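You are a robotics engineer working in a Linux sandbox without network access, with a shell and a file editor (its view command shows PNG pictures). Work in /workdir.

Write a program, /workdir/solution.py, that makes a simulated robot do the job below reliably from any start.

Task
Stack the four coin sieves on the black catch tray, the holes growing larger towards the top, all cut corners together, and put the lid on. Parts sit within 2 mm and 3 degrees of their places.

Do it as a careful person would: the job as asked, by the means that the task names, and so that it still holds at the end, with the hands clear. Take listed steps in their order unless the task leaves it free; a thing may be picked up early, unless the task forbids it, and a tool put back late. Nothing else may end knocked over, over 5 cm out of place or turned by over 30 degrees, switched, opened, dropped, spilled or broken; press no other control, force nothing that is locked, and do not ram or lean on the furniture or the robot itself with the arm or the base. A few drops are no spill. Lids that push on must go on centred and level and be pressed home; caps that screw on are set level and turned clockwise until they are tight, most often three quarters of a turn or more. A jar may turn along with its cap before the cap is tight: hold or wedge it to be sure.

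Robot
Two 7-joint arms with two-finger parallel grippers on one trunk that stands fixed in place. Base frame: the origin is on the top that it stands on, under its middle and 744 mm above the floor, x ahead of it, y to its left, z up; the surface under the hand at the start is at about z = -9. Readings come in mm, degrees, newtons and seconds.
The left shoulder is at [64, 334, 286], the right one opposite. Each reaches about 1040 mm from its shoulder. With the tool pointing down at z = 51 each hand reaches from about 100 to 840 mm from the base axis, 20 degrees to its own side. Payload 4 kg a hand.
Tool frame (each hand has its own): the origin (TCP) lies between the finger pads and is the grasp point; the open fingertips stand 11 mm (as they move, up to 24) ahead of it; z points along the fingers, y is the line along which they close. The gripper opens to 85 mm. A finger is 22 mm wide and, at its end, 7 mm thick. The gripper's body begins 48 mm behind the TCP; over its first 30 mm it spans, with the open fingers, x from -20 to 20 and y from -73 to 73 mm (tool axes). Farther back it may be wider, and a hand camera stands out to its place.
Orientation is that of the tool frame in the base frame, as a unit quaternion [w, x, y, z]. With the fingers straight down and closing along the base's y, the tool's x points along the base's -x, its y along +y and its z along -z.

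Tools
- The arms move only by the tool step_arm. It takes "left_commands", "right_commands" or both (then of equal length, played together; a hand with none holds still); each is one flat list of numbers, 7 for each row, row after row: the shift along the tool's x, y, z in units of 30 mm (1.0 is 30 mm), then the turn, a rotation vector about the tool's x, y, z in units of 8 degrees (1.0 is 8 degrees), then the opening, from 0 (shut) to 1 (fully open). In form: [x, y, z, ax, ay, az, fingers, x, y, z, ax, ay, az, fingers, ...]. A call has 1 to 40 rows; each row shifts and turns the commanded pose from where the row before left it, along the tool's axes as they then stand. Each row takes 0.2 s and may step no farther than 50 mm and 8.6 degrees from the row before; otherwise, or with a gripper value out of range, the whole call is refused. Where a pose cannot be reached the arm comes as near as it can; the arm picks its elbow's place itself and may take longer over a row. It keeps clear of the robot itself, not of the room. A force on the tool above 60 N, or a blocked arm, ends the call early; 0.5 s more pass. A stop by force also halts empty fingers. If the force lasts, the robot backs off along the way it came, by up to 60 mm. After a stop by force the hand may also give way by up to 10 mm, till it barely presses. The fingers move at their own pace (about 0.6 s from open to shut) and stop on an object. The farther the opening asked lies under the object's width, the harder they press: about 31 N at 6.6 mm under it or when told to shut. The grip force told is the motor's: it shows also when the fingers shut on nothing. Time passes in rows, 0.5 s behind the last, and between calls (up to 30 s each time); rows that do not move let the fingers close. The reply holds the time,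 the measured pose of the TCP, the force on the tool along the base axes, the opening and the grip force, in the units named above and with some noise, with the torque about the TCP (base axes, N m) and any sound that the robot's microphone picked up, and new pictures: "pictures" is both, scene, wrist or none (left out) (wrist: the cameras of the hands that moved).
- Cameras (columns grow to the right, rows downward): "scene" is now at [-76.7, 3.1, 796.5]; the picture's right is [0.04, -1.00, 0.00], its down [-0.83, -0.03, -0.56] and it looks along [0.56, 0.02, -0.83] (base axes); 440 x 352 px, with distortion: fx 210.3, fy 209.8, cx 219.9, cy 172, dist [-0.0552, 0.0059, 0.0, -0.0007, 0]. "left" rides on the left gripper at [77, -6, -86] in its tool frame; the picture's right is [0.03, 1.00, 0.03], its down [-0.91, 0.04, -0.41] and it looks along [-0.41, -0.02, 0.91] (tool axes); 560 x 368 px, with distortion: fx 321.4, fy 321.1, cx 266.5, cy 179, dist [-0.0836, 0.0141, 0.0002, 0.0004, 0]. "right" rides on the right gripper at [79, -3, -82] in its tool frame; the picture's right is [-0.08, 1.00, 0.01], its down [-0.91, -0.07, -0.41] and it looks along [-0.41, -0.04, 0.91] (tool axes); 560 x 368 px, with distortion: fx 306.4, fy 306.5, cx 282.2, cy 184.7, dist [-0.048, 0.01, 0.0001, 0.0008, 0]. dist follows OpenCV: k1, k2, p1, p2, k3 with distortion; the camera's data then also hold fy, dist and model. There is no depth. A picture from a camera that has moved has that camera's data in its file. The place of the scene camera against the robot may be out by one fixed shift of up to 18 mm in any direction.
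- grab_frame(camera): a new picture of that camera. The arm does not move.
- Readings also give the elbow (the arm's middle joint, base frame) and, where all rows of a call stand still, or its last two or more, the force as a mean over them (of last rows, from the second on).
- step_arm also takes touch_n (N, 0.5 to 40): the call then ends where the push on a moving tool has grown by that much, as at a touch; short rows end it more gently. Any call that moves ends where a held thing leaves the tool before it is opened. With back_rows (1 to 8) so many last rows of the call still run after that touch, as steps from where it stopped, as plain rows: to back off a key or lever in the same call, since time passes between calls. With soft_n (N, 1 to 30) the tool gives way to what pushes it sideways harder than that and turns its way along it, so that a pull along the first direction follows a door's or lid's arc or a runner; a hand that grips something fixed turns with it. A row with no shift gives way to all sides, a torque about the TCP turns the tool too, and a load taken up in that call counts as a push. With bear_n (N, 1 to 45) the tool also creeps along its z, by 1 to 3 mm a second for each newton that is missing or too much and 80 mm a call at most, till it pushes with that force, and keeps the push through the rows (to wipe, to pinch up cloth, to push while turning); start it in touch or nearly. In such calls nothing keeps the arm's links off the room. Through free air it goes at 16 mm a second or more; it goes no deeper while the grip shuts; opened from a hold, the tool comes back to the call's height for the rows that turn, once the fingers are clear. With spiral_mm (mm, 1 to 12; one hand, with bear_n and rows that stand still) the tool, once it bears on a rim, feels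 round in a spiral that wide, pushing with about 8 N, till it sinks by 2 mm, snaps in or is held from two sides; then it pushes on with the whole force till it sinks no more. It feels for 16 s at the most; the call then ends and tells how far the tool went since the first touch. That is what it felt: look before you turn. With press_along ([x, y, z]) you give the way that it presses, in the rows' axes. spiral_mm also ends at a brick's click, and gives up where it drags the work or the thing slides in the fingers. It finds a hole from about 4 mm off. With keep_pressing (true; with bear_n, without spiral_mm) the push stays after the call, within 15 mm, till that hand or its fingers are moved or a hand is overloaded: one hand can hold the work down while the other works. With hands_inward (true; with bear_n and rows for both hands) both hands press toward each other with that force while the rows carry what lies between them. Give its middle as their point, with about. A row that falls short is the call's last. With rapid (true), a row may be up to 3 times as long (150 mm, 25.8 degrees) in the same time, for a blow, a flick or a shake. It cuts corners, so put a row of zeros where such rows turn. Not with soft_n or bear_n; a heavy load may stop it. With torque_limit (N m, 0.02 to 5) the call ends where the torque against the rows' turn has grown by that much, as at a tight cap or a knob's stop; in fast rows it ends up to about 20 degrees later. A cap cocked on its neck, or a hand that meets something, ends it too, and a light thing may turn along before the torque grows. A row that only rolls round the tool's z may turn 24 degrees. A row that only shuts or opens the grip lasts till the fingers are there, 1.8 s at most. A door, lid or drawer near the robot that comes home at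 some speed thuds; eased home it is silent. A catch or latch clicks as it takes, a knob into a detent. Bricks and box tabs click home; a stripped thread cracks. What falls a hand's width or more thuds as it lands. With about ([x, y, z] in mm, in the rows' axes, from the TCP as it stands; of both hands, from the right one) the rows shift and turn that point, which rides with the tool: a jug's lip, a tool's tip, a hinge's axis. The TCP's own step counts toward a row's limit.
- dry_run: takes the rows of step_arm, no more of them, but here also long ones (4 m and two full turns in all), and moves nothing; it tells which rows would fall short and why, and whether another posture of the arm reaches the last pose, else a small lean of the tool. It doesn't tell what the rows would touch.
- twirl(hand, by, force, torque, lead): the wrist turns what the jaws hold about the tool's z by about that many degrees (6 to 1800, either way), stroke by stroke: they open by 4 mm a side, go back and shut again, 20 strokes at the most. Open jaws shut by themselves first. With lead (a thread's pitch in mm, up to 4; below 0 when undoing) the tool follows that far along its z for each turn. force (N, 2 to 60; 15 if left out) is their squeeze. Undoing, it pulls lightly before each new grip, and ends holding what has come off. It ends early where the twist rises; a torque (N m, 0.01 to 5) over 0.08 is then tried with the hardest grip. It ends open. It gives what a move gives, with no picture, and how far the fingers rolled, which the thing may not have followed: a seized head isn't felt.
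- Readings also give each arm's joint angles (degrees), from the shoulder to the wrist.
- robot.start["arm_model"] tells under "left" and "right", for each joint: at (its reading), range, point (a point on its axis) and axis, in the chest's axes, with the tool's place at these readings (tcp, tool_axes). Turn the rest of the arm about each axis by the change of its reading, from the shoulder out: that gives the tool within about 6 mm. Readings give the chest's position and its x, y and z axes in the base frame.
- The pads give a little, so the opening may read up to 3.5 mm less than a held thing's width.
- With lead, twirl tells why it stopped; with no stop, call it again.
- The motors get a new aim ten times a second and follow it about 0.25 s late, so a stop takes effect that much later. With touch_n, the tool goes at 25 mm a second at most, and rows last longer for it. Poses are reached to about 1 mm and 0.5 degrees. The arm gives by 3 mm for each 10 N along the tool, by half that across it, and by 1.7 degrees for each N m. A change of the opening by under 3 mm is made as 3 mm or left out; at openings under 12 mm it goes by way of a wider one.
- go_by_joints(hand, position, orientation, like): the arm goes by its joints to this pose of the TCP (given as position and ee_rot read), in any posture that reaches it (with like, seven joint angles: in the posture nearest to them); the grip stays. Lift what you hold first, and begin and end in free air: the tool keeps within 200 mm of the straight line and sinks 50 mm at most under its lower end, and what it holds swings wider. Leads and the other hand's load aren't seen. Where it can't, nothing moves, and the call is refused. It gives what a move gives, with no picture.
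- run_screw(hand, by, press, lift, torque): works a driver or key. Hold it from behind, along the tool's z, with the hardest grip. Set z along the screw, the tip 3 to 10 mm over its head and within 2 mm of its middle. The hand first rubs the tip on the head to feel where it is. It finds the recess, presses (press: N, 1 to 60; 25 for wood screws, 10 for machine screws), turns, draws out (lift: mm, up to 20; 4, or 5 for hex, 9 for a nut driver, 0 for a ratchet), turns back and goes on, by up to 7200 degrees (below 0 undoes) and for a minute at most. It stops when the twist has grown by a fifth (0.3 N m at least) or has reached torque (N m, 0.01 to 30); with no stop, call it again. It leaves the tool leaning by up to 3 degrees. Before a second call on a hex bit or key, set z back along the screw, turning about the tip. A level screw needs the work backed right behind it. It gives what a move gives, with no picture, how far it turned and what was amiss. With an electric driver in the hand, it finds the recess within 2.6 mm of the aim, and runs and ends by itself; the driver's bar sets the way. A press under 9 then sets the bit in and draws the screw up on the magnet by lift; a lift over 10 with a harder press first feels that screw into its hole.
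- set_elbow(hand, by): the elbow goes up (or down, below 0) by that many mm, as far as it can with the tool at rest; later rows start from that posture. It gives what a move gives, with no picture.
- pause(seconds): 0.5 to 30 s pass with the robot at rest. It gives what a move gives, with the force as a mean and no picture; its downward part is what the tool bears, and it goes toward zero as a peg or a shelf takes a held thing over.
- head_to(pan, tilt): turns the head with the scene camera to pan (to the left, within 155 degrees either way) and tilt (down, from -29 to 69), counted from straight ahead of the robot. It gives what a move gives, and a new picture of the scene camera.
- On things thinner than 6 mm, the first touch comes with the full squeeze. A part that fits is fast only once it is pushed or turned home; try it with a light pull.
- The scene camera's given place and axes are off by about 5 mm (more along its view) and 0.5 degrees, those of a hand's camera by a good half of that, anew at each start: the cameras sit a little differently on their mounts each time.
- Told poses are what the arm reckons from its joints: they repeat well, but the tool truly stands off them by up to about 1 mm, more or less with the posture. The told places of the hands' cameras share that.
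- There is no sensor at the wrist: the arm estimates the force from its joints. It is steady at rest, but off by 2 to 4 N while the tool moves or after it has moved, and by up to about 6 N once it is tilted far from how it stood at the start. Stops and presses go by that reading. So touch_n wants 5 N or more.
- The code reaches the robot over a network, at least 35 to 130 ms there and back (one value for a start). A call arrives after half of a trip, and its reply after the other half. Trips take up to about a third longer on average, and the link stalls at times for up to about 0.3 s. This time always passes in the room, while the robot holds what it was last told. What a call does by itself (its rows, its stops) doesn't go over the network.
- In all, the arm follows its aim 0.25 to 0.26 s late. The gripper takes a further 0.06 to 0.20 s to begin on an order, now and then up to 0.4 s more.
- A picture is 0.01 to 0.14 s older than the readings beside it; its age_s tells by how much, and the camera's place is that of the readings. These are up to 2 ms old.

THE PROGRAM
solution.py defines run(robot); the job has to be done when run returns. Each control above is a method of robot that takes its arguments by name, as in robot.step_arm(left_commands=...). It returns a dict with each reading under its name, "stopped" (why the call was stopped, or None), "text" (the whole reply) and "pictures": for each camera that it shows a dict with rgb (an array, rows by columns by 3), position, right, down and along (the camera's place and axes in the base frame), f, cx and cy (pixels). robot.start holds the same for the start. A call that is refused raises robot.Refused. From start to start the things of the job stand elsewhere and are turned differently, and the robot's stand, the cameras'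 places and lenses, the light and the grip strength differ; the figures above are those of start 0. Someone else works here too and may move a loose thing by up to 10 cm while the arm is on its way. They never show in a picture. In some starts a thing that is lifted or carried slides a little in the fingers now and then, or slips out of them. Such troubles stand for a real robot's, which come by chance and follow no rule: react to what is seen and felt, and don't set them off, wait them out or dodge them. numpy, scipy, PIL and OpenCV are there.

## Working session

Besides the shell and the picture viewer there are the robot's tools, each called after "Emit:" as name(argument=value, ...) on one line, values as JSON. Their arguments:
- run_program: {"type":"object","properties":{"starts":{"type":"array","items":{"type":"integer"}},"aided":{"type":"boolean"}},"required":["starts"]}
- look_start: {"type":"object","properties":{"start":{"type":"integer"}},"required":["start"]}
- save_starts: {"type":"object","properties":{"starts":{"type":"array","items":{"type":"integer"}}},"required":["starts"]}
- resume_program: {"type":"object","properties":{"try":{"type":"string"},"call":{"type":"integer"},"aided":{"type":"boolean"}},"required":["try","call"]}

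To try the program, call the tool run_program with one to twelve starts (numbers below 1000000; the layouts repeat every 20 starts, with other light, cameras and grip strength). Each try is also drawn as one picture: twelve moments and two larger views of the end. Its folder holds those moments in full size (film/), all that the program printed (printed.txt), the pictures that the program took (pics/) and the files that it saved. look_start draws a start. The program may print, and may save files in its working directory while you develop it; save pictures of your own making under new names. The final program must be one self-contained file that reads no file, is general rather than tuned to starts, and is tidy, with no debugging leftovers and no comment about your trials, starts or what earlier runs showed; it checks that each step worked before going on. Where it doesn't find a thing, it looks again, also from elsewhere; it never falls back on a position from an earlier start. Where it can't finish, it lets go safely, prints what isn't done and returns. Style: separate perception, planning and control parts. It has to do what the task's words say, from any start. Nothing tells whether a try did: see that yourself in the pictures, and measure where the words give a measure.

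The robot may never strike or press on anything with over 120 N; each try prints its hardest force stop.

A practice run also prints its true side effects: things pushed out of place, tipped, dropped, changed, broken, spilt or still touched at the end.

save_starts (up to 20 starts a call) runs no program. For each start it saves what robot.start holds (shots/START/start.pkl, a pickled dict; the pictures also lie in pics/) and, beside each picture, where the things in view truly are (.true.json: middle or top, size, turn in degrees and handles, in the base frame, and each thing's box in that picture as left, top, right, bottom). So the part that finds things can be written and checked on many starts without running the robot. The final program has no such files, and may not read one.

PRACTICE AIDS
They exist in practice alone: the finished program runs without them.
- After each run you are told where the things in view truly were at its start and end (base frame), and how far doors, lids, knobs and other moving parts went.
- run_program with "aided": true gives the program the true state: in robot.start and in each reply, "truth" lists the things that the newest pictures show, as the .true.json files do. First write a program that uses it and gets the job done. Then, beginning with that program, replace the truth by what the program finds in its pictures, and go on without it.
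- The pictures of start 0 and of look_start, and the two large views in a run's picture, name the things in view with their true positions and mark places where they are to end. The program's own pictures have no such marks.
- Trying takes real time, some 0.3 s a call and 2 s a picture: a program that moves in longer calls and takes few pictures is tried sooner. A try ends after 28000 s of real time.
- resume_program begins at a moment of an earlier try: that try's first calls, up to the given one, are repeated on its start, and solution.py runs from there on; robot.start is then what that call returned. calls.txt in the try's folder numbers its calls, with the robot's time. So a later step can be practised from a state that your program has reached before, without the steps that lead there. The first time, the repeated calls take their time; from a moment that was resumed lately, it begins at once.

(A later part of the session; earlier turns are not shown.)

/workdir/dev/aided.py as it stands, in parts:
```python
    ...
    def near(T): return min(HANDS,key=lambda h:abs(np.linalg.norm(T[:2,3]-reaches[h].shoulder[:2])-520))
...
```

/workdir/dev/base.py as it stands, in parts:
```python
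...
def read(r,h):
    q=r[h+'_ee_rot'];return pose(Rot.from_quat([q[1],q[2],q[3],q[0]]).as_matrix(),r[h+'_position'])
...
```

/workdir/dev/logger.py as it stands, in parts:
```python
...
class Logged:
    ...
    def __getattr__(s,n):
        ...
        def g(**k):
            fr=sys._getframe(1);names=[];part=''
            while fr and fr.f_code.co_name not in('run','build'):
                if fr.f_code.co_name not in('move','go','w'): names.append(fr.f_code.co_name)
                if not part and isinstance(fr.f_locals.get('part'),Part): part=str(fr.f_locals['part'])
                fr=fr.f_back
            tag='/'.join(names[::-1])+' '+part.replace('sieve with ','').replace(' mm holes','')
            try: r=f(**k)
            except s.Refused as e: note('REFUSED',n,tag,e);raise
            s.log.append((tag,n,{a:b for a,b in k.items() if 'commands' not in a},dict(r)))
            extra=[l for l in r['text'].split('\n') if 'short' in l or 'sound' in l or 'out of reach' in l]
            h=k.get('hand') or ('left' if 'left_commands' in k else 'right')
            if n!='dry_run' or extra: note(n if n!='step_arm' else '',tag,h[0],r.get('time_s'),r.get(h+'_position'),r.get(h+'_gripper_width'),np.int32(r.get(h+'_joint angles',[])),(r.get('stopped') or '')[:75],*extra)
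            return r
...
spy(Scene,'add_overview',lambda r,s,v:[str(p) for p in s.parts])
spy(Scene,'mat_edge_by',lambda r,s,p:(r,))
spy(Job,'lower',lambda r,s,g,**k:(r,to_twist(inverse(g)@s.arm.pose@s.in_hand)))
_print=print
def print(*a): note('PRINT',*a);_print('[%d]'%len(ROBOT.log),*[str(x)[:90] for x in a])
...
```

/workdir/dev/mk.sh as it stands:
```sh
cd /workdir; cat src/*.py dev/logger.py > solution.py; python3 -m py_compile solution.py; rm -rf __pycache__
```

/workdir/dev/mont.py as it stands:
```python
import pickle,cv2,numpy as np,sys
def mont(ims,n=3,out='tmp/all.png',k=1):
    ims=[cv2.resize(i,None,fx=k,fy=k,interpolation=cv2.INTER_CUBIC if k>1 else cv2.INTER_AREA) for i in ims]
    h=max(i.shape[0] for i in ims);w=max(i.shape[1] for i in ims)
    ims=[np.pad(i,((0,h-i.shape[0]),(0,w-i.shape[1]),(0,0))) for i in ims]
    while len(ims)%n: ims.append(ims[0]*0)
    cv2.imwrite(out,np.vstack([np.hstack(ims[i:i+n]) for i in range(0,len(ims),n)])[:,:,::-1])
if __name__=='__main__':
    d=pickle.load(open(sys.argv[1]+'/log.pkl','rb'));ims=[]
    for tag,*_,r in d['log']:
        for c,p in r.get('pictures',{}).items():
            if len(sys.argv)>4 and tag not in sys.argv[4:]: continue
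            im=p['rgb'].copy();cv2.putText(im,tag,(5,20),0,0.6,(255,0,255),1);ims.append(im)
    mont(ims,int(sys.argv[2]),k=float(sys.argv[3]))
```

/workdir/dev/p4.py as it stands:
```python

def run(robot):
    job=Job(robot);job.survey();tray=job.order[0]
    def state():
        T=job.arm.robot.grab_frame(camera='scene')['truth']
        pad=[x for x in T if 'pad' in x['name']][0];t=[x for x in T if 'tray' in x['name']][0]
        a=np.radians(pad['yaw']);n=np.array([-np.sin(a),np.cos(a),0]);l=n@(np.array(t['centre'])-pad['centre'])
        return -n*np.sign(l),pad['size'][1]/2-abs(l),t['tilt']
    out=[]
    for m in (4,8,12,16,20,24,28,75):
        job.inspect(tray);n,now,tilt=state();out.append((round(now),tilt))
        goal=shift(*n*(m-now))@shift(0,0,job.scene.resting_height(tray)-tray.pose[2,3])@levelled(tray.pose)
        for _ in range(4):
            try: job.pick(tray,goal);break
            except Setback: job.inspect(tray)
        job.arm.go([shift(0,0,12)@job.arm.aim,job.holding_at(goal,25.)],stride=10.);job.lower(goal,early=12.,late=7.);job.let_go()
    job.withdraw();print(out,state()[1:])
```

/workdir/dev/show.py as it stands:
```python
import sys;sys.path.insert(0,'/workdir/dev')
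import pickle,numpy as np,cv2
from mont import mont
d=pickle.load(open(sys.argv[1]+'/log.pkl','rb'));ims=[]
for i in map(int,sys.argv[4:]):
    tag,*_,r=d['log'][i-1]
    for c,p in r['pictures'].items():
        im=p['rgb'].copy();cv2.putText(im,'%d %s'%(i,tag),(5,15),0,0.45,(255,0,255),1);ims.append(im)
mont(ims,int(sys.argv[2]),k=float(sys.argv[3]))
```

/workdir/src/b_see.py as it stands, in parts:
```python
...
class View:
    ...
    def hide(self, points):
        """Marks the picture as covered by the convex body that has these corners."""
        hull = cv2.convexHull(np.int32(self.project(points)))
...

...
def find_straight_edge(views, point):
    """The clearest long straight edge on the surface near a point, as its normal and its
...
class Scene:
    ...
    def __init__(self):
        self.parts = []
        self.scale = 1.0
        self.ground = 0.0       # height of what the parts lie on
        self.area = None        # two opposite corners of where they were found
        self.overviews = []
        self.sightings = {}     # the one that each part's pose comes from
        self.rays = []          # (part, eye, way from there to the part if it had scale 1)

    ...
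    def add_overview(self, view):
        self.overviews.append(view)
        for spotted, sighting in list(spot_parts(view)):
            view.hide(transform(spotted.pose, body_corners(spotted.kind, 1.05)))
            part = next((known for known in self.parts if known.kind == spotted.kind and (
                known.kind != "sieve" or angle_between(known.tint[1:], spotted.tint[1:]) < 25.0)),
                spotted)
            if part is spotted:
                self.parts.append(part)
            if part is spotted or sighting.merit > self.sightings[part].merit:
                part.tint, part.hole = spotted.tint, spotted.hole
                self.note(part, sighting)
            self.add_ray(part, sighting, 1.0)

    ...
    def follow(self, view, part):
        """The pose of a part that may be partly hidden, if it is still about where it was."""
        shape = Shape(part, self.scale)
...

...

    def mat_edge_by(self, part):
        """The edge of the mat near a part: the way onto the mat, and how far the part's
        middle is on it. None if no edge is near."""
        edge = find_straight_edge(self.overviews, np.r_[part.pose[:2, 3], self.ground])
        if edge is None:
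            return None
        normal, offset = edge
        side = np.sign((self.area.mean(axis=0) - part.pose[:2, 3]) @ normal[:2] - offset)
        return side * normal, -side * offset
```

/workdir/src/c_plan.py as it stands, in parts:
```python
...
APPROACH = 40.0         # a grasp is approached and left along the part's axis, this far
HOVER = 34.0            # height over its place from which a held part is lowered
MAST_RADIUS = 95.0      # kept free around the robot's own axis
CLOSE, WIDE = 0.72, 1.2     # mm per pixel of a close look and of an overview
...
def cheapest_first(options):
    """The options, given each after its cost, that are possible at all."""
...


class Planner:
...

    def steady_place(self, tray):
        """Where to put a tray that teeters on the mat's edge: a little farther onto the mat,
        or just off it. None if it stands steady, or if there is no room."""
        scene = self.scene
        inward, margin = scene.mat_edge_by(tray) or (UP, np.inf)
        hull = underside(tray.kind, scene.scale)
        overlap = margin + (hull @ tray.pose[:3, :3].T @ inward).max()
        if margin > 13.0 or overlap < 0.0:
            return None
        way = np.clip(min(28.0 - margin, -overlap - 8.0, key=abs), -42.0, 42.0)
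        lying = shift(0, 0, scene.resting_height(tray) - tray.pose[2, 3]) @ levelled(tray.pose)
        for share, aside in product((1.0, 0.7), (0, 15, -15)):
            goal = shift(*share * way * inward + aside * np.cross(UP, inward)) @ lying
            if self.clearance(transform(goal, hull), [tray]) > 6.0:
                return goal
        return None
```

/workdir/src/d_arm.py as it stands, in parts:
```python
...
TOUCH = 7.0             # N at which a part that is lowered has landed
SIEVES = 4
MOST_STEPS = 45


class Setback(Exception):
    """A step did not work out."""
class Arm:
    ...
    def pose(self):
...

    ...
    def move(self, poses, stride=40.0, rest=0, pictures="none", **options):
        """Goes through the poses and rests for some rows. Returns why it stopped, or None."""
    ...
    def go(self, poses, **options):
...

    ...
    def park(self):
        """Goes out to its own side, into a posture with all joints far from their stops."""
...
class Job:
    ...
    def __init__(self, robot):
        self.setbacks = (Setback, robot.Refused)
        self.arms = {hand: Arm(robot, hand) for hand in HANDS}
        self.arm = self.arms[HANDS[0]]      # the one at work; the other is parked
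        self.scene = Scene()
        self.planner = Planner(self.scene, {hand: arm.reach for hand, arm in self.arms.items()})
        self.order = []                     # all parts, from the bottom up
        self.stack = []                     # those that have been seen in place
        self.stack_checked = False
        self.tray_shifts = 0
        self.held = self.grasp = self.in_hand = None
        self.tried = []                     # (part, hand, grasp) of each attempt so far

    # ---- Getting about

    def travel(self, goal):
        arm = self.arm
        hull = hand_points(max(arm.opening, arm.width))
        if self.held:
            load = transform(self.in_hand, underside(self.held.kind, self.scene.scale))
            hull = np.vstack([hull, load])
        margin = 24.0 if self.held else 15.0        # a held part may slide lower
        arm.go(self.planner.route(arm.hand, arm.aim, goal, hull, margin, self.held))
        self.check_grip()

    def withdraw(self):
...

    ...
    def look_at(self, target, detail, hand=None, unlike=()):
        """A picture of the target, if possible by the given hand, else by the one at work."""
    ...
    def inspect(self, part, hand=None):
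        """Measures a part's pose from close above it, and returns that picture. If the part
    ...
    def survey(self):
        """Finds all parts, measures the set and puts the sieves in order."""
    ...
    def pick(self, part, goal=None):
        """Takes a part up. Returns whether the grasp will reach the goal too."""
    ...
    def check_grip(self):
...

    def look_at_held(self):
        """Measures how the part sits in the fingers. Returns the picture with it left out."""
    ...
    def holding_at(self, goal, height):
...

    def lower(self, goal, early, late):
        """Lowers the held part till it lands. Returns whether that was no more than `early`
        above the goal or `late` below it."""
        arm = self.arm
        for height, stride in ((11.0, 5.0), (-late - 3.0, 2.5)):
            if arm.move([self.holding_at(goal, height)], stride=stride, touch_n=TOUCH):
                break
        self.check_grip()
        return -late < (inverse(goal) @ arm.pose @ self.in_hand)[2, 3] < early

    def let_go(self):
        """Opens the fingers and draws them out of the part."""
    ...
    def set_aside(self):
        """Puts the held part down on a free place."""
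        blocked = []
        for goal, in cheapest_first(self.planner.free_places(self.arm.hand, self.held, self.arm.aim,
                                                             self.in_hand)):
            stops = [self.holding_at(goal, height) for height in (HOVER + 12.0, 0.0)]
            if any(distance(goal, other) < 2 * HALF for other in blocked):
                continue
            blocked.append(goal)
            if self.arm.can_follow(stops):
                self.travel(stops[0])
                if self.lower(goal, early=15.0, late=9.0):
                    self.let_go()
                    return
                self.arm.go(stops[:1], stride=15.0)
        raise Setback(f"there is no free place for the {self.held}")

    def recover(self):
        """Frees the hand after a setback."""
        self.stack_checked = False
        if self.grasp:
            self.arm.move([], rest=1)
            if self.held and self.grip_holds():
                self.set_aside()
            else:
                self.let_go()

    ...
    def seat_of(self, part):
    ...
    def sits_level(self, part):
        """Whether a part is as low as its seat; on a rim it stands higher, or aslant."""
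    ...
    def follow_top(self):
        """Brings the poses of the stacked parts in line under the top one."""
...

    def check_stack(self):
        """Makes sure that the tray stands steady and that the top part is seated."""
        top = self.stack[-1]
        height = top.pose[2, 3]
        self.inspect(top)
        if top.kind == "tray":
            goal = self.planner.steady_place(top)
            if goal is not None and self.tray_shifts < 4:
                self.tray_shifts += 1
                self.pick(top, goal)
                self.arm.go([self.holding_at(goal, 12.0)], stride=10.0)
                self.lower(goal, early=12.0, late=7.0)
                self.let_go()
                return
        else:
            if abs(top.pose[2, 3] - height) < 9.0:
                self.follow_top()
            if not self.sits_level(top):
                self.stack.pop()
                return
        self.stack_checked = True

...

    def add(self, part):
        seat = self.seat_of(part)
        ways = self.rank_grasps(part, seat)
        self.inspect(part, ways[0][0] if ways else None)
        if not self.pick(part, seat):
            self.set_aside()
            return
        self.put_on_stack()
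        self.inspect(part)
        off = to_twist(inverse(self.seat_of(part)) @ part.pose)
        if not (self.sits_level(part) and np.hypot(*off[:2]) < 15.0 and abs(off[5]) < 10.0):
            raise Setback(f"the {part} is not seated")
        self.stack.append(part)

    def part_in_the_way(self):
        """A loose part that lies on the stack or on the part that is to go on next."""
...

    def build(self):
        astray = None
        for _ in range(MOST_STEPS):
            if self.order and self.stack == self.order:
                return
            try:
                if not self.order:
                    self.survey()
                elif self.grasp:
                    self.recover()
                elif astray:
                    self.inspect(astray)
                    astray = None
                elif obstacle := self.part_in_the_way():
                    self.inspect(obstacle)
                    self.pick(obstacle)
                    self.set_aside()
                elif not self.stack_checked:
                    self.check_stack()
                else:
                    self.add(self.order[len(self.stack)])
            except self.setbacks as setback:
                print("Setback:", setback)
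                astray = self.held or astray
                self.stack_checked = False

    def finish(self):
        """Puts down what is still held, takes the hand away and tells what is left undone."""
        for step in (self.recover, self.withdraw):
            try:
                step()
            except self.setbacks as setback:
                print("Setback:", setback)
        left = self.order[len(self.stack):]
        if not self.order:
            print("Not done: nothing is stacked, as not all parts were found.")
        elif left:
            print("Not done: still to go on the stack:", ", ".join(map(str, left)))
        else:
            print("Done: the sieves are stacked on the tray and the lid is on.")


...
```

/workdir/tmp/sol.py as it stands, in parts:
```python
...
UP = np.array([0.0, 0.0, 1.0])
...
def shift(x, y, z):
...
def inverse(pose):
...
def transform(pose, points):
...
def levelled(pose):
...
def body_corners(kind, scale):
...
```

Emit:
run_program(starts=[2,16], aided=true)

```text
start 2: the program crashed; ended at 232 s after 149 calls; force stops 0; side effects: none; picture: runs/010_start2/film.png
truly, at the start (base frame, mm): catch tray middle [450.0, 52.0, 9.0], turned -16.0 degrees; blue coin sieve middle [238.0, -181.0, 10.0], turned 171.0 degrees; yellow coin sieve middle [244.0, 53.0, 10.0], turned 170.0 degrees; red coin sieve middle [582.0, -224.0, 10.0], turned -171.0 degrees; green coin sieve middle [665.0, -77.0, 10.0], turned 55.0 degrees; sorter lid middle [400.0, -285.0, 11.0], turned 145.0 degrees; grey desk pad middle [403.0, -110.0, -8.0], turned 168.0 degrees
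truly, at the end (base frame, mm): catch tray middle [432.0, -33.0, 10.0], turned -17.0 degrees; blue coin sieve middle [238.0, -181.0, 10.0], turned 171.0 degrees; yellow coin sieve middle [244.0, 53.0, 10.0], turned 170.0 degrees; red coin sieve middle [582.0, -224.0, 10.0], turned -171.0 degrees; green coin sieve middle [665.0, -77.0, 10.0], turned 55.0 degrees; sorter lid middle [400.0, -285.0, 11.0], turned 145.0 degrees
Traceback (most recent call last):
  File "solution.py", line 1434, in run
    job.withdraw();print(out,state()[1:])
                             ~~~~~^^
  File "solution.py", line 1423, in state
    pad=[x for x in T if 'pad' in x['name']][0];t=[x for x in T if 'tray' in x['name']][0]
        ~~~~~~~~~~~~~~~~~~~~~~~~~~~~~~~~~~~~^^^
IndexError: list index out of range

start 16: the program crashed; ended at 221 s after 152 calls; force stops 0; side effects: none; picture: runs/010_start16/film.png
truly, at the start (base frame, mm): catch tray middle [487.0, 110.0, 19.0], turned -72.0 degrees; blue coin sieve middle [313.0, -220.0, 20.0], turned 176.0 degrees; yellow coin sieve middle [737.0, 51.0, 21.0], turned 173.0 degrees; red coin sieve middle [661.0, -151.0, 21.0], turned -33.0 degrees; green coin sieve middle [297.0, 62.0, 21.0], turned 19.0 degrees; sorter lid middle [481.0, -124.0, 22.0], turned -128.0 degrees; grey desk pad middle [477.0, -61.0, 2.0], turned 179.0 degrees
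truly, at the end (base frame, mm): catch tray middle [487.0, 19.0, 21.0], turned -74.0 degrees; blue coin sieve middle [313.0, -220.0, 20.0], turned 176.0 degrees; yellow coin sieve middle [737.0, 51.0, 21.0], turned 173.0 degrees; red coin sieve middle [661.0, -151.0, 21.0], turned -33.0 degrees; green coin sieve middle [297.0, 62.0, 21.0], turned 19.0 degrees; sorter lid middle [481.0, -124.0, 22.0], turned -128.0 degrees
Traceback (most recent call last):
  File "solution.py", line 1434, in run
    job.withdraw();print(out,state()[1:])
                             ~~~~~^^
  File "solution.py", line 1423, in state
    pad=[x for x in T if 'pad' in x['name']][0];t=[x for x in T if 'tray' in x['name']][0]
        ~~~~~~~~~~~~~~~~~~~~~~~~~~~~~~~~~~~~^^^
IndexError: list index out of range
```

```bash
cd /workdir && sed -i 's/job.withdraw();print(out,state()\[1:\])/print(out)/; s/(4,8,12,16,20,24,28,75)/(4,8,12,16,20,24,28,32)/' dev/p4.py && cat src/*.py dev/p4.py > solution.py
```

```text
(no output)
```

Emit:
run_program(starts=[2,16], aided=true)

```text
start 2: the program ran to its end; ended at 227 s after 147 calls; force stops 0; side effects: none; picture: runs/011_start2/film.png
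truly, at the start (base frame, mm): catch tray middle [450.0, 52.0, 9.0], turned -16.0 degrees; blue coin sieve middle [238.0, -181.0, 10.0], turned 171.0 degrees; yellow coin sieve middle [244.0, 53.0, 10.0], turned 170.0 degrees; red coin sieve middle [582.0, -224.0, 10.0], turned -171.0 degrees; green coin sieve middle [665.0, -77.0, 10.0], turned 55.0 degrees; sorter lid middle [400.0, -285.0, 11.0], turned 145.0 degrees; grey desk pad middle [403.0, -110.0, -8.0], turned 168.0 degrees
truly, at the end (base frame, mm): catch tray middle [442.0, 9.0, 10.0], turned -18.0 degrees; blue coin sieve middle [238.0, -181.0, 10.0], turned 171.0 degrees; yellow coin sieve middle [244.0, 53.0, 10.0], turned 170.0 degrees; red coin sieve middle [582.0, -224.0, 10.0], turned -171.0 degrees; green coin sieve middle [665.0, -77.0, 10.0], turned 55.0 degrees; sorter lid middle [400.0, -285.0, 11.0], turned 145.0 degrees; grey desk pad middle [403.0, -110.0, -8.0], turned 168.0 degrees
[(-11, 4), (4, 4), (6, 4), (10, 4), (17, 0), (20, 0), (23, 0), (28, 0)]

start 16: the program ran to its end; ended at 217 s after 150 calls; force stops 0; side effects: none; picture: runs/011_start16/film.png
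truly, at the start (base frame, mm): catch tray middle [487.0, 110.0, 19.0], turned -72.0 degrees; blue coin sieve middle [313.0, -220.0, 20.0], turned 176.0 degrees; yellow coin sieve middle [737.0, 51.0, 21.0], turned 173.0 degrees; red coin sieve middle [661.0, -151.0, 21.0], turned -33.0 degrees; green coin sieve middle [297.0, 62.0, 21.0], turned 19.0 degrees; sorter lid middle [481.0, -124.0, 22.0], turned -128.0 degrees; grey desk pad middle [477.0, -61.0, 2.0], turned 179.0 degrees
truly, at the end (base frame, mm): catch tray middle [486.0, 61.0, 21.0], turned -74.0 degrees; blue coin sieve middle [313.0, -220.0, 20.0], turned 176.0 degrees; yellow coin sieve middle [737.0, 51.0, 21.0], turned 173.0 degrees; red coin sieve middle [661.0, -151.0, 21.0], turned -33.0 degrees; green coin sieve middle [297.0, 62.0, 21.0], turned 19.0 degrees; sorter lid middle [481.0, -124.0, 22.0], turned -128.0 degrees; grey desk pad middle [477.0, -61.0, 2.0], turned 179.0 degrees
[(-17, 4), (3, 4), (7, 5), (11, 0), (16, 0), (19, 0), (24, 0), (28, 0)]
```

```bash
cd /workdir && python3 - <<'E'
def sub(p,pairs):
    s=open(p).read()
    for a,b in pairs:
        assert s.count(a)==1,(p,a,s.count(a))
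        s=s.replace(a,b)
    open(p,'w').write(s)
sub('src/b_see.py',[("        self.overviews.append(view)\n",""),("        self.overviews = []\n",""),
('''    def mat_edge_by(self, part):
''','''    def mat_edge_by(self, part, views):
'''),
('''        edge = find_straight_edge(self.overviews, np.r_''','''        for view, other in product(views, self.parts):
            view.hide(transform(other.pose, body_corners(other.kind, 1.05 * self.scale)))
        edge = find_straight_edge(views, np.r_''')])
sub('src/c_plan.py',[("HOVER = 34.0 ","HOVER = 40.0 "),
('''    def steady_place(self, tray):
        """Where to put a tray that teeters on the mat's edge: a little farther onto the mat,
        or just off it. None if it stands steady, or if there is no room."""
        scene = self.scene
        inward, margin = scene.mat_edge_by(tray) or (UP, np.inf)
''','''    def steady_place(self, tray, inward, margin):
        """Where to put a tray whose middle is only `margin` onto the mat: a little farther on,
        or just off it. None if it is clear of the mat, or if there is no room."""
        scene = self.scene
'''),
("        if margin > 13.0 or overlap < 0.0:\n","        if overlap < 0.0:\n"),
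("min(28.0 - margin, -overlap - 8.0, key=abs), -42.0, 42.0)","min(max(38.0 - margin, 15.0), -overlap - 8.0, key=abs), -45.0, 45.0)"),
("(1.0, 0.7), (0, 15, -15)","(1.0, 0.8, 0.6), (0, 15, -15)"),
])
s=open('src/d_arm.py').read()
i=s.index("    def check_stack(self):");j=s.index("    def add(self, part):")
s=s[:i]+'''    def steady_tray(self, tray):
        """Shifts the tray if it may rock on the mat's edge. Returns whether it was left as is."""
        views = [self.inspect(tray), self.look_at(tray.pose[:3, 3], WIDE)]
        inward, margin = self.scene.mat_edge_by(tray, [view for view in views if view])
        if margin > FIRM + 4.0 * self.failures or self.tray_shifts > 2 + self.failures:
            return True
        goal = self.planner.steady_place(tray, inward, margin)
        if goal is None:
            return True
        self.tray_shifts += 1
        self.pick(tray, goal)
        self.arm.go([shift(0, 0, 14.0) @ self.arm.aim, self.holding_at(goal, 26.0)], stride=10.0)
        self.lower(goal, 10.0)
        self.let_go()
        return False

    def check_stack(self):
        """Makes sure that the tray stands steady, or that the top part is still seated."""
        top = self.stack[-1]
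        if top.kind == "tray":
            self.stack_checked = self.steady_tray(top)
            return
        height = top.pose[2, 3]
        self.inspect(top)
        if abs(top.pose[2, 3] - height) < 9.0:
            self.follow_top()
        self.stack_checked = self.sits_level(top)
        if not self.stack_checked:
            self.stack.pop()

    def put_on_stack(self):
        """Lines the held part up with the top of the stack, both seen in one picture, and
        lowers it into its seat."""
        arm, part, below = self.arm, self.held, self.stack[-1]
        view = self.look_at_held()
        lookouts = cheapest_first(self.planner.lookouts(arm.hand, view, self.in_hand, below,
                                                        self.seat_of(part)))
        for lookout, in lookouts[:9:3]:
            self.travel(lookout)
            seen = self.scene.follow(self.look_at_held(), below)
            if seen is None:
                raise Setback(f"the {below} is no longer where it was")
            below.pose = levelled(seen)
            self.follow_top()
            seat = self.seat_of(part)
            self.travel(self.holding_at(seat, HOVER))
            self.lower(seat, 6.0)
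            if self.height_over(seat) > SEATED:     # it may only have slid in the fingers
                self.look_at_held()
            if abs(self.height_over(seat)) < SEATED:
                self.let_go()
                return
            arm.go([self.holding_at(seat, HOVER)], stride=10.0)
        raise Setback(f"the {part} does not go into its seat")

'''+s[j:]
i=s.index("    def build(self):");j=s.index("    def finish(self):")
s=s[:i]+'''    def step(self):
        """Does the next thing that is due."""
        if self.grasp:
            self.free_hand()
        elif self.cramped:
            self.cramped = False
            self.withdraw()
            self.arm.park()
        elif not self.order:
            self.survey()
        elif self.astray:
            self.inspect(self.astray)
            self.astray = None
        elif obstacle := self.part_in_the_way():
            self.inspect(obstacle)
            self.pick(obstacle)
            self.set_aside()
        elif not self.stack_checked:
            self.check_stack()
        else:
            self.add(self.order[len(self.stack)])
            self.failures = 0

    def build(self):
        for _ in range(MOST_STEPS):
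            try:
                self.step()
            except self.setbacks as setback:
                print("Setback:", setback)
                self.failures += 1
                self.astray = self.held or self.astray
                self.stack_checked = False
                self.cramped = self.failures % 3 == 0
            if self.failures == MOST_FAILURES or len(self.stack) == SIEVES + 2:
                break

'''+s[j:]
open('src/d_arm.py','w').write(s)
sub('src/d_arm.py',[
("MOST_STEPS = 45\n","MOST_STEPS, MOST_FAILURES = 120, 12\n"),
("SIEVES = 4\n","SEATED = 2.8            # a part this near its seat's height is in it, not on the rim\nFIRM = 20.0             # the tray's middle is to be this far onto the mat\nSIEVES = 4\n"),
("        self.tray_shifts = 0\n","        self.tray_shifts = 0\n        self.failures = 0                   # setbacks since a part last went on\n        self.cramped = False                # the arm should start afresh from an easy posture\n        self.astray = None                  # a part that has to be looked for again\n"),
("margin = 24.0 if self.held","margin = 33.0 if self.held"),
('''    def lower(self, goal, early, late):
        """Lowers the held part till it lands. Returns whether that was no more than `early`
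        above the goal or `late` below it."""
        arm = self.arm
        for height, stride in ((11.0, 5.0), (-late - 3.0, 2.5)):
            if arm.move([self.holding_at(goal, height)], stride=stride, touch_n=TOUCH):
                break
        self.check_grip()
        return -late < (inverse(goal) @ arm.pose @ self.in_hand)[2, 3] < early
''','''    def height_over(self, goal):
        return (inverse(goal) @ self.arm.pose @ self.in_hand)[2, 3]

    def lower(self, goal, beyond):
        """Lowers the held part till it lands, at most to `beyond` under the goal."""
        for height, stride in ((11.0, 5.0), (-beyond, 2.5)):
            if self.arm.move([self.holding_at(goal, height)], stride=stride, touch_n=TOUCH):
                break
        self.check_grip()
'''),
("                if self.lower(goal, early=15.0, late=9.0):\n","                self.lower(goal, 12.0)\n                if -9.0 < self.height_over(goal) < 20.0:\n"),
('''    def recover(self):
        """Frees the hand after a setback."""
        self.stack_checked = False
''','''    def free_hand(self):
'''),
("(self.recover, self.withdraw)","(self.free_hand, self.withdraw)"),
])
sub('src/b_see.py',[('''middle is on it. None if no edge is near."""''','''middle is on it (infinitely far if no edge is near)."""'''),
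('''        if edge is None:
            return None
''','''        if edge is None:
            return None, np.inf
''')])
sub('dev/logger.py',[("lambda r,s,p:(r,)","lambda r,s,p,v:(r,)"),("lambda r,s,g,**k:(r,","lambda r,s,g,b:("),("('run','build')","('run','build','step')")])
E
cat > dev/edit.py <<'E'
def sub(p,*pairs):
    p='/workdir/'+p;s=open(p).read()
    for a,b in pairs:
        assert s.count(a)==1,(p,a,s.count(a))
        s=s.replace(a,b)
    open(p,'w').write(s)
def between(p,a,b,new):
    p='/workdir/'+p;s=open(p).read();i=s.index(a);j=s.index(b,i) if b else len(s)
    open(p,'w').write(s[:i]+new+s[j:])
E
bash dev/mk.sh
```

```text
(no output)
```

Emit:
run_program(starts=[2,10,11,12,13,14,15,16,17,18,19], aided=true)

```text
start 2: the program ran to its end; ended at 318 s after 193 calls; force stops 0; side effects: none; picture: runs/012_start2/film.png
truly, at the start (base frame, mm): catch tray middle [450.0, 52.0, 9.0], turned -16.0 degrees; blue coin sieve middle [238.0, -181.0, 10.0], turned 171.0 degrees; yellow coin sieve middle [244.0, 53.0, 10.0], turned 170.0 degrees; red coin sieve middle [582.0, -224.0, 10.0], turned -171.0 degrees; green coin sieve middle [665.0, -77.0, 10.0], turned 55.0 degrees; sorter lid middle [400.0, -285.0, 11.0], turned 145.0 degrees; grey desk pad middle [403.0, -110.0, -8.0], turned 168.0 degrees
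truly, at the end (base frame, mm): catch tray middle [442.0, 7.0, 10.0], turned -16.0 degrees; blue coin sieve middle [442.0, 7.0, 37.0], turned -16.0 degrees; yellow coin sieve middle [442.0, 7.0, 63.0], turned -16.0 degrees; red coin sieve middle [442.0, 7.0, 90.0], turned -17.0 degrees; green coin sieve middle [442.0, 7.0, 116.0], turned -17.0 degrees; sorter lid middle [443.0, 7.0, 143.0], turned -17.0 degrees
[64] Setback: the sieve with 16 mm holes is not in the fingers
[193] Done: the sieves are stacked on the tray and the lid is on.

start 10: the program ran to its end; ended at 225 s after 132 calls; force stops 0; side effects: none; picture: runs/012_start10/film.png
truly, at the start (base frame, mm): catch tray middle [491.0, -111.0, 14.0], turned -158.0 degrees; blue coin sieve middle [718.0, 153.0, 14.0], turned -112.0 degrees; yellow coin sieve middle [281.0, -114.0, 14.0], turned 28.0 degrees; red coin sieve middle [682.0, -169.0, 14.0], turned 48.0 degrees; green coin sieve middle [347.0, 178.0, 14.0], turned 21.0 degrees; sorter lid middle [520.0, 98.0, 15.0], turned 83.0 degrees; grey desk pad middle [510.0, 5.0, -4.0], turned -4.0 degrees
truly, at the end (base frame, mm): catch tray middle [491.0, -111.0, 14.0], turned -158.0 degrees; blue coin sieve middle [490.0, -112.0, 41.0], turned -158.0 degrees; yellow coin sieve middle [490.0, -112.0, 67.0], turned -158.0 degrees; red coin sieve middle [490.0, -111.0, 94.0], turned -158.0 degrees; green coin sieve middle [489.0, -111.0, 120.0], turned -158.0 degrees; sorter lid middle [489.0, -111.0, 148.0], turned -158.0 degrees
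[132] Done: the sieves are stacked on the tray and the lid is on.

start 11: the program ran to its end; ended at 247 s after 154 calls; force stops 0; side effects: none; picture: runs/012_start11/film.png
truly, at the start (base frame, mm): catch tray middle [509.0, 112.0, 14.0], turned 32.0 degrees; blue coin sieve middle [729.0, -58.0, 14.0], turned -113.0 degrees; yellow coin sieve middle [575.0, -149.0, 13.0], turned -177.0 degrees; red coin sieve middle [282.0, 155.0, 13.0], turned 174.0 degrees; green coin sieve middle [351.0, -160.0, 14.0], turned 78.0 degrees; sorter lid middle [690.0, 182.0, 14.0], turned -157.0 degrees; grey desk pad middle [529.0, 7.0, -5.0], turned -175.0 degrees
truly, at the end (base frame, mm): catch tray middle [509.0, 112.0, 14.0], turned 32.0 degrees; blue coin sieve middle [509.0, 112.0, 40.0], turned 32.0 degrees; yellow coin sieve middle [510.0, 113.0, 67.0], turned 32.0 degrees; red coin sieve middle [510.0, 113.0, 93.0], turned 32.0 degrees; green coin sieve middle [509.0, 113.0, 120.0], turned 32.0 degrees; sorter lid middle [509.0, 114.0, 147.0], turned 32.0 degrees
[100] Setback: stopped in row 6 (right hand): the held thing left the tool; the commanded pose is now the
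[154] Done: the sieves are stacked on the tray and the lid is on.

start 12: the program ran to its end; ended at 296 s after 188 calls; force stops 0; side effects: none; picture: runs/012_start12/film.png
truly, at the start (base frame, mm): catch tray middle [485.0, 142.0, 18.0], turned -163.0 degrees; blue coin sieve middle [736.0, -57.0, 18.0], turned 154.0 degrees; yellow coin sieve middle [739.0, 149.0, 18.0], turned -86.0 degrees; red coin sieve middle [308.0, 112.0, 18.0], turned -76.0 degrees; green coin sieve middle [317.0, -168.0, 18.0], turned -17.0 degrees; sorter lid middle [597.0, -130.0, 19.0], turned 55.0 degrees; grey desk pad middle [522.0, 9.0, -1.0], turned -168.0 degrees
truly, at the end (base frame, mm): catch tray middle [488.0, 127.0, 18.0], turned -162.0 degrees; blue coin sieve middle [488.0, 128.0, 45.0], turned -163.0 degrees; yellow coin sieve middle [488.0, 128.0, 72.0], turned -163.0 degrees; red coin sieve middle [488.0, 129.0, 99.0], turned -162.0 degrees; green coin sieve middle [488.0, 129.0, 126.0], turned -162.0 degrees; sorter lid middle [488.0, 129.0, 154.0], turned -162.0 degrees
[35] Setback: the sieve with 17 mm holes is no longer where it was
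[113] Setback: stopped in row 5 (left hand): the held thing left the tool; the commanded pose is now the 
[188] Done: the sieves are stacked on the tray and the lid is on.

start 13: the program ran to its end; ended at 225 s after 142 calls; force stops 0; side effects: none; picture: runs/012_start13/film.png
truly, at the start (base frame, mm): catch tray middle [478.0, 6.0, 14.0], turned -60.0 degrees; blue coin sieve middle [707.0, 3.0, 14.0], turned -117.0 degrees; yellow coin sieve middle [264.0, -118.0, 14.0], turned -146.0 degrees; red coin sieve middle [228.0, 83.0, 14.0], turned -19.0 degrees; green coin sieve middle [596.0, -143.0, 14.0], turned 125.0 degrees; sorter lid middle [418.0, -187.0, 15.0], turned 22.0 degrees; grey desk pad middle [430.0, -24.0, -4.0], turned 175.0 degrees
truly, at the end (base frame, mm): catch tray middle [478.0, 6.0, 14.0], turned -60.0 degrees; blue coin sieve middle [477.0, 7.0, 39.0], turned -60.0 degrees; yellow coin sieve middle [477.0, 7.0, 65.0], turned -60.0 degrees; red coin sieve middle [478.0, 8.0, 91.0], turned -60.0 degrees; green coin sieve middle [478.0, 8.0, 116.0], turned -60.0 degrees; sorter lid middle [478.0, 8.0, 143.0], turned -60.0 degrees
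[95] Setback: the sieve with 24 mm holes is no longer where it was
[142] Done: the sieves are stacked on the tray and the lid is on.

start 14: the program ran to its end; ended at 233 s after 148 calls; force stops 0; side effects: none; picture: runs/012_start14/film.png
truly, at the start (base frame, mm): catch tray middle [612.0, -97.0, 18.0], turned -104.0 degrees; blue coin sieve middle [349.0, -103.0, 18.0], turned -180.0 degrees; yellow coin sieve middle [545.0, 196.0, 18.0], turned 139.0 degrees; red coin sieve middle [841.0, -38.0, 18.0], turned -22.0 degrees; green coin sieve middle [380.0, 186.0, 18.0], turned 76.0 degrees; sorter lid middle [744.0, 140.0, 19.0], turned -89.0 degrees; grey desk pad middle [549.0, 49.0, 0.0], turned 3.0 degrees
truly, at the end (base frame, mm): catch tray middle [611.0, -69.0, 18.0], turned -103.0 degrees; blue coin sieve middle [611.0, -68.0, 45.0], turned -103.0 degrees; yellow coin sieve middle [612.0, -68.0, 71.0], turned -103.0 degrees; red coin sieve middle [612.0, -68.0, 97.0], turned -103.0 degrees; green coin sieve middle [613.0, -68.0, 123.0], turned -103.0 degrees; sorter lid middle [613.0, -68.0, 150.0], turned -103.0 degrees
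[148] Done: the sieves are stacked on the tray and the lid is on.

start 15: the program ran to its end; ended at 224 s after 133 calls; force stops 0; side effects: none; picture: runs/012_start15/film.png
truly, at the start (base frame, mm): catch tray middle [429.0, 61.0, 17.0], turned -170.0 degrees; blue coin sieve middle [220.0, -209.0, 15.0], turned 25.0 degrees; yellow coin sieve middle [647.0, 129.0, 17.0], turned -101.0 degrees; red coin sieve middle [182.0, 5.0, 17.0], turned -35.0 degrees; green coin sieve middle [653.0, -72.0, 17.0], turned 100.0 degrees; sorter lid middle [435.0, -133.0, 18.0], turned -46.0 degrees; grey desk pad middle [427.0, 5.0, -2.0], turned -173.0 degrees
truly, at the end (base frame, mm): catch tray middle [429.0, 61.0, 17.0], turned -170.0 degrees; blue coin sieve middle [429.0, 60.0, 43.0], turned -170.0 degrees; yellow coin sieve middle [429.0, 60.0, 69.0], turned -170.0 degrees; red coin sieve middle [429.0, 60.0, 95.0], turned -170.0 degrees; green coin sieve middle [430.0, 60.0, 122.0], turned -169.0 degrees; sorter lid middle [429.0, 60.0, 149.0], turned -169.0 degrees
[133] Done: the sieves are stacked on the tray and the lid is on.

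start 16: the program ran to its end; ended at 250 s after 155 calls; force stops 0; side effects: none; picture: runs/012_start16/film.png
truly, at the start (base frame, mm): catch tray middle [487.0, 110.0, 19.0], turned -72.0 degrees; blue coin sieve middle [313.0, -220.0, 20.0], turned 176.0 degrees; yellow coin sieve middle [737.0, 51.0, 21.0], turned 173.0 degrees; red coin sieve middle [661.0, -151.0, 21.0], turned -33.0 degrees; green coin sieve middle [297.0, 62.0, 21.0], turned 19.0 degrees; sorter lid middle [481.0, -124.0, 22.0], turned -128.0 degrees; grey desk pad middle [477.0, -61.0, 2.0], turned 179.0 degrees
truly, at the end (base frame, mm): catch tray middle [485.0, 65.0, 21.0], turned -73.0 degrees; blue coin sieve middle [485.0, 64.0, 47.0], turned -73.0 degrees; yellow coin sieve middle [486.0, 64.0, 74.0], turned -73.0 degrees; red coin sieve middle [486.0, 64.0, 101.0], turned -73.0 degrees; green coin sieve middle [486.0, 65.0, 128.0], turned -73.0 degrees; sorter lid middle [486.0, 65.0, 155.0], turned -72.0 degrees
[155] Done: the sieves are stacked on the tray and the lid is on.

start 17: the program ran to its end; ended at 450 s after 257 calls; force stops 0; side effects: none; picture: runs/012_start17/film.png
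truly, at the start (base frame, mm): catch tray middle [437.0, 86.0, 16.0], turned 28.0 degrees; blue coin sieve middle [649.0, -159.0, 16.0], turned 64.0 degrees; yellow coin sieve middle [436.0, -171.0, 16.0], turned -136.0 degrees; red coin sieve middle [228.0, 19.0, 16.0], turned -70.0 degrees; green coin sieve middle [282.0, -160.0, 16.0], turned -154.0 degrees; sorter lid middle [647.0, 68.0, 17.0], turned -170.0 degrees; grey desk pad middle [450.0, -40.0, -3.0], turned 178.0 degrees
truly, at the end (base frame, mm): catch tray middle [436.0, 86.0, 16.0], turned 28.0 degrees; blue coin sieve middle [436.0, 86.0, 42.0], turned 28.0 degrees; yellow coin sieve middle [436.0, 86.0, 69.0], turned 28.0 degrees; red coin sieve middle [436.0, 87.0, 95.0], turned 28.0 degrees; green coin sieve middle [436.0, 86.0, 122.0], turned 28.0 degrees; sorter lid middle [614.0, 78.0, 17.0], turned 172.0 degrees
[40] Setback: stopped in row 4 (right hand): the held thing left the tool; the commanded pose is now the
[126] Setback: stopped in row 13 (right hand): the held thing left the tool; the commanded pose is now th
[149] Setback: stopped in row 16 (right hand): the held thing left the tool; the commanded pose is now th
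[193] Setback: stopped in row 7 (left hand): the held thing left the tool; the commanded pose is now the 
[230] Setback: the lid cannot be grasped where it is
[232] Setback: a pose is out of the right arm's reach
[236] Setback: a pose is out of the right arm's reach
[238] Setback: a pose is out of the right arm's reach
[240] Setback: a pose is out of the right arm's reach
[244] Setback: a pose is out of the right arm's reach
[246] Setback: a pose is out of the right arm's reach
[248] Setback: a pose is out of the right arm's reach
[252] Setback: a pose is out of the right arm's reach
[254] Setback: a pose is out of the right arm's reach
[256] Setback: a pose is out of the right arm's reach
[257] Not done: still to go on the stack: lid

start 18: the program ran to its end; ended at 223 s after 143 calls; force stops 0; side effects: none; picture: runs/012_start18/film.png
truly, at the start (base frame, mm): catch tray middle [436.0, 132.0, 16.0], turned 60.0 degrees; blue coin sieve middle [673.0, -134.0, 16.0], turned 46.0 degrees; yellow coin sieve middle [668.0, 140.0, 16.0], turned 137.0 degrees; red coin sieve middle [238.0, 7.0, 16.0], turned 97.0 degrees; green coin sieve middle [407.0, -117.0, 16.0], turned 151.0 degrees; sorter lid middle [250.0, -146.0, 17.0], turned 95.0 degrees; grey desk pad middle [439.0, 0.0, -2.0], turned -180.0 degrees
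truly, at the end (base frame, mm): catch tray middle [436.0, 132.0, 16.0], turned 60.0 degrees; blue coin sieve middle [437.0, 132.0, 42.0], turned 60.0 degrees; yellow coin sieve middle [437.0, 131.0, 67.0], turned 60.0 degrees; red coin sieve middle [437.0, 130.0, 93.0], turned 60.0 degrees; green coin sieve middle [437.0, 130.0, 119.0], turned 60.0 degrees; sorter lid middle [437.0, 129.0, 146.0], turned 59.0 degrees
[76] Setback: the sieve with 21 mm holes is no longer where it was
[143] Done: the sieves are stacked on the tray and the lid is on.

start 19: the program ran to its end; ended at 301 s after 194 calls; force stops 0; side effects: none; picture: runs/012_start19/film.png
truly, at the start (base frame, mm): catch tray middle [405.0, 106.0, 16.0], turned -64.0 degrees; blue coin sieve middle [639.0, -94.0, 16.0], turned -78.0 degrees; yellow coin sieve middle [464.0, -187.0, 16.0], turned 4.0 degrees; red coin sieve middle [199.0, 35.0, 16.0], turned 20.0 degrees; green coin sieve middle [265.0, -163.0, 16.0], turned -140.0 degrees; sorter lid middle [597.0, 93.0, 17.0], turned -93.0 degrees; grey desk pad middle [460.0, -37.0, -1.0], turned -174.0 degrees
truly, at the end (base frame, mm): catch tray middle [406.0, 81.0, 16.0], turned -64.0 degrees; blue coin sieve middle [407.0, 81.0, 42.0], turned -64.0 degrees; yellow coin sieve middle [407.0, 81.0, 67.0], turned -64.0 degrees; red coin sieve middle [408.0, 81.0, 92.0], turned -64.0 degrees; green coin sieve middle [408.0, 81.0, 117.0], turned -64.0 degrees; sorter lid middle [408.0, 80.0, 143.0], turned -64.0 degrees
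[97] Setback: stopped in row 8 (right hand): the held thing left the tool; the commanded pose is now the
[141] Setback: stopped in row 5 (left hand): the held thing left the tool; the commanded pose is now the 
[194] Done: the sieves are stacked on the tray and the lid is on.
```

```bash
cd /workdir && grep -E "^\[(19[0-9]|2[0-4][0-9])\]" runs/012_start17/notes.txt | cut -c1-210 | awk 'NR<=34 || NR%3==0'; python3 dev/show.py runs/012_start17 3 0.8 $(grep -E "^\[(19[4-9]|2[0-2][0-9])\].*/look " runs/012_start17/notes.txt | sed 's/\].*//; s/\[//')
```

```text
[190]  add/pick/take/grip lid l 289.8 [646.8, 68.7, 36.3] 26.9 [ 20  60  -7  57   7  62 -38] 
[191]  add/pick/take lid l 290.7 [646.2, 68.8, 47.7] 26.9 [ 20  59  -7  57   7  63 -38] 
[192]  add/put_on_stack/look_at_held/look lid l 291.5 [646.2, 68.9, 47.6] 26.9 [ 20  59  -7  57   7  63 -38] 
[192]       * find_held lid m0.99 [ 0.16 -0.32  1.43 -0.38 -0.39 -0.01]
[193]  add/put_on_stack/travel lid l 293.5 [607.1, 78.9, 123.5] 0.0 [ 17  49 -14  65  12  66 -12] stopped in row 7 (left hand): the held thing left the tool; the commanded p
[193] PRINT Setback: stopped in row 7 (left hand): the held thing left the tool; the commanded pose is now the measured one
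[194]  free_hand  l 294.3 [607.1, 78.7, 123.5] 0.0 [ 17  50 -14  65  12  66 -12] 
[195]  free_hand/let_go/grip  l 295.4 [607.2, 78.7, 123.4] 50.4 [ 17  50 -14  65  12  66 -12] 
[196]  free_hand/let_go  l 296.6 [607.4, 78.4, 163.9] 50.4 [ 17  47 -15  61  11  72 -12] 
[198]  inspect/look_at/travel lid l 298.1 [571.6, 94.5, 223.4] 85.1 [ 15  25 -14  95  14  38 -17] 
[199]  inspect/look_at/look lid l 298.8 [571.9, 94.0, 222.6] 85.1 [ 15  25 -14  95  14  38 -17] 
[199]       * locate lid None
[201]  inspect/look_at/travel lid l 304.5 [572.3, 94.7, 374.6] 85.1 [ 14  19 -17  75   9  63 -11] 
[202]  inspect/look_at/look lid l 305.2 [572.5, 94.9, 374.0] 85.1 [ 14  19 -17  75  10  63 -11] 
[202]       * locate lid None
[204]  inspect/look_at/travel lid l 310.4 [513.3, 1.6, 280.6] 85.1 [ 28  26 -16  79  14  61 -27] 
[205]  inspect/look_at/look lid l 311.1 [513.5, 1.9, 281.0] 85.1 [ 28  26 -16  79  14  61 -27] 
[205]       * locate lid None
[207]  inspect/look_at/travel lid l 317.0 [716.9, 15.7, 279.7] 85.1 [ 21  46 -14  47  15  65 -13] 
[208]  inspect/look_at/look lid l 317.7 [716.4, 15.8, 279.5] 85.1 [ 21  45 -14  48  15  65 -13] 
[208]       * locate lid m0.77 v1.00 s5 c0.48 [ 622.4 -191.9   17.1] yaw 108.9 tilt 60.4
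[210]  inspect/look_at/travel lid l 324.3 [618.5, -154.5, 145.4] 85.1 [ 22  60 -34  49  17  58  36] 
[211]  inspect/look_at/look lid l 325.0 [618.7, -154.1, 145.6] 85.1 [ 22  60 -35  49  17  58  36] 
[211]       * locate lid m0.88 v0.55 s4 c-0.28 [ 721.2 -133.9   65.6] yaw -27.1 tilt 61.9
[212]  inspect/look_at/use/withdraw/travel lid l 336.4 [460.9, 616.6, 246.4] 85.1 [-40  28  -7  81   3  71  -2] 
[214]  inspect/look_at/travel lid r 340.6 [712.4, -180.3, 190.3] 85.1 [  1  51  -4  51 -18  72  80] 
[215]  inspect/look_at/look lid r 341.3 [712.1, -180.0, 190.7] 85.1 [  1  51  -4  51 -18  72  80] 
[215]       * locate lid None
[217]  inspect/look_at/travel lid r 349.4 [505.6, 180.8, 286.3] 85.1 [ 42  40  -1  56 -12  66  40] 
[218]  inspect/look_at/look lid r 350.2 [505.1, 181.1, 286.5] 85.1 [ 42  40  -1  56 -12  66  40] 
[218]       * locate lid m0.80 v0.60 s4 c0.53 [193.8 142.2  41.7] yaw -19.6 tilt 72.9
[220]  inspect/look_at/travel lid r 358.1 [241.8, 142.7, 167.8] 85.1 [ 43  44 -26  75  -1  72 115] 
[221]  inspect/look_at/look lid r 358.9 [241.8, 142.6, 167.8] 85.1 [ 43  44 -26  75  -1  72 115] 
[221]       * locate lid m0.73 v0.70 s3 c0.66 [173.8  82.7 153.4] yaw -92.3 tilt 77.4
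[224]  inspect/look_at/look lid r 366.9 [220.1, 66.4, 279.9] 85.1 [ 35  23 -25  88 -11  74 104] 
[227]  check_stack/inspect/look_at/look 24 r 375.4 [472.2, 57.1, 262.2] 85.1 [ 24  42 -16  57 -10  86 103] 
[230]  add/inspect/look_at/look lid r 379.2 [203.1, 46.2, 287.3] 85.1 [ 33  19 -26  92 -13  74 104] 
[232]  check_stack/inspect/look_at/travel 24 r 383.3 [396.9, 70.2, 459.7] 85.1 [ 30  40 -32  26  -1 117  89]  right hand out of reach, approached as far as the arm can: row 12 (row 12: joint 6 at its end (1 is 
[234] go_by_joints park  r 390.4 [458.0, -615.7, 245.7] 85.1 [-35  27   1  81   0  71   1] 
[238]  check_stack/inspect/look_at/travel 24 r 400.6 [424.0, 91.7, 449.0] 85.1 [ 66  42  30  21   0 117 -83]  right hand out of reach, approached as far as the arm can: row 14 (row 14: joint 6 at its end (1 is 
[240] PRINT Setback: a pose is out of the right arm's reach
[244]  check_stack/inspect/look_at/travel 24 r 416.8 [552.8, -120.8, 503.6] 85.1 [ 33  35  12  21   6 117 -58]  right hand out of reach, approached as far as the arm can: row 23 (row 23: joint 6 at its end (1 i
[246] PRINT Setback: a pose is out of the right arm's reach
[249]  withdraw/travel  r 429.5 [457.2, -615.9, 246.9] 85.1 [-16  28  31  82 -15  72  13] 
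```

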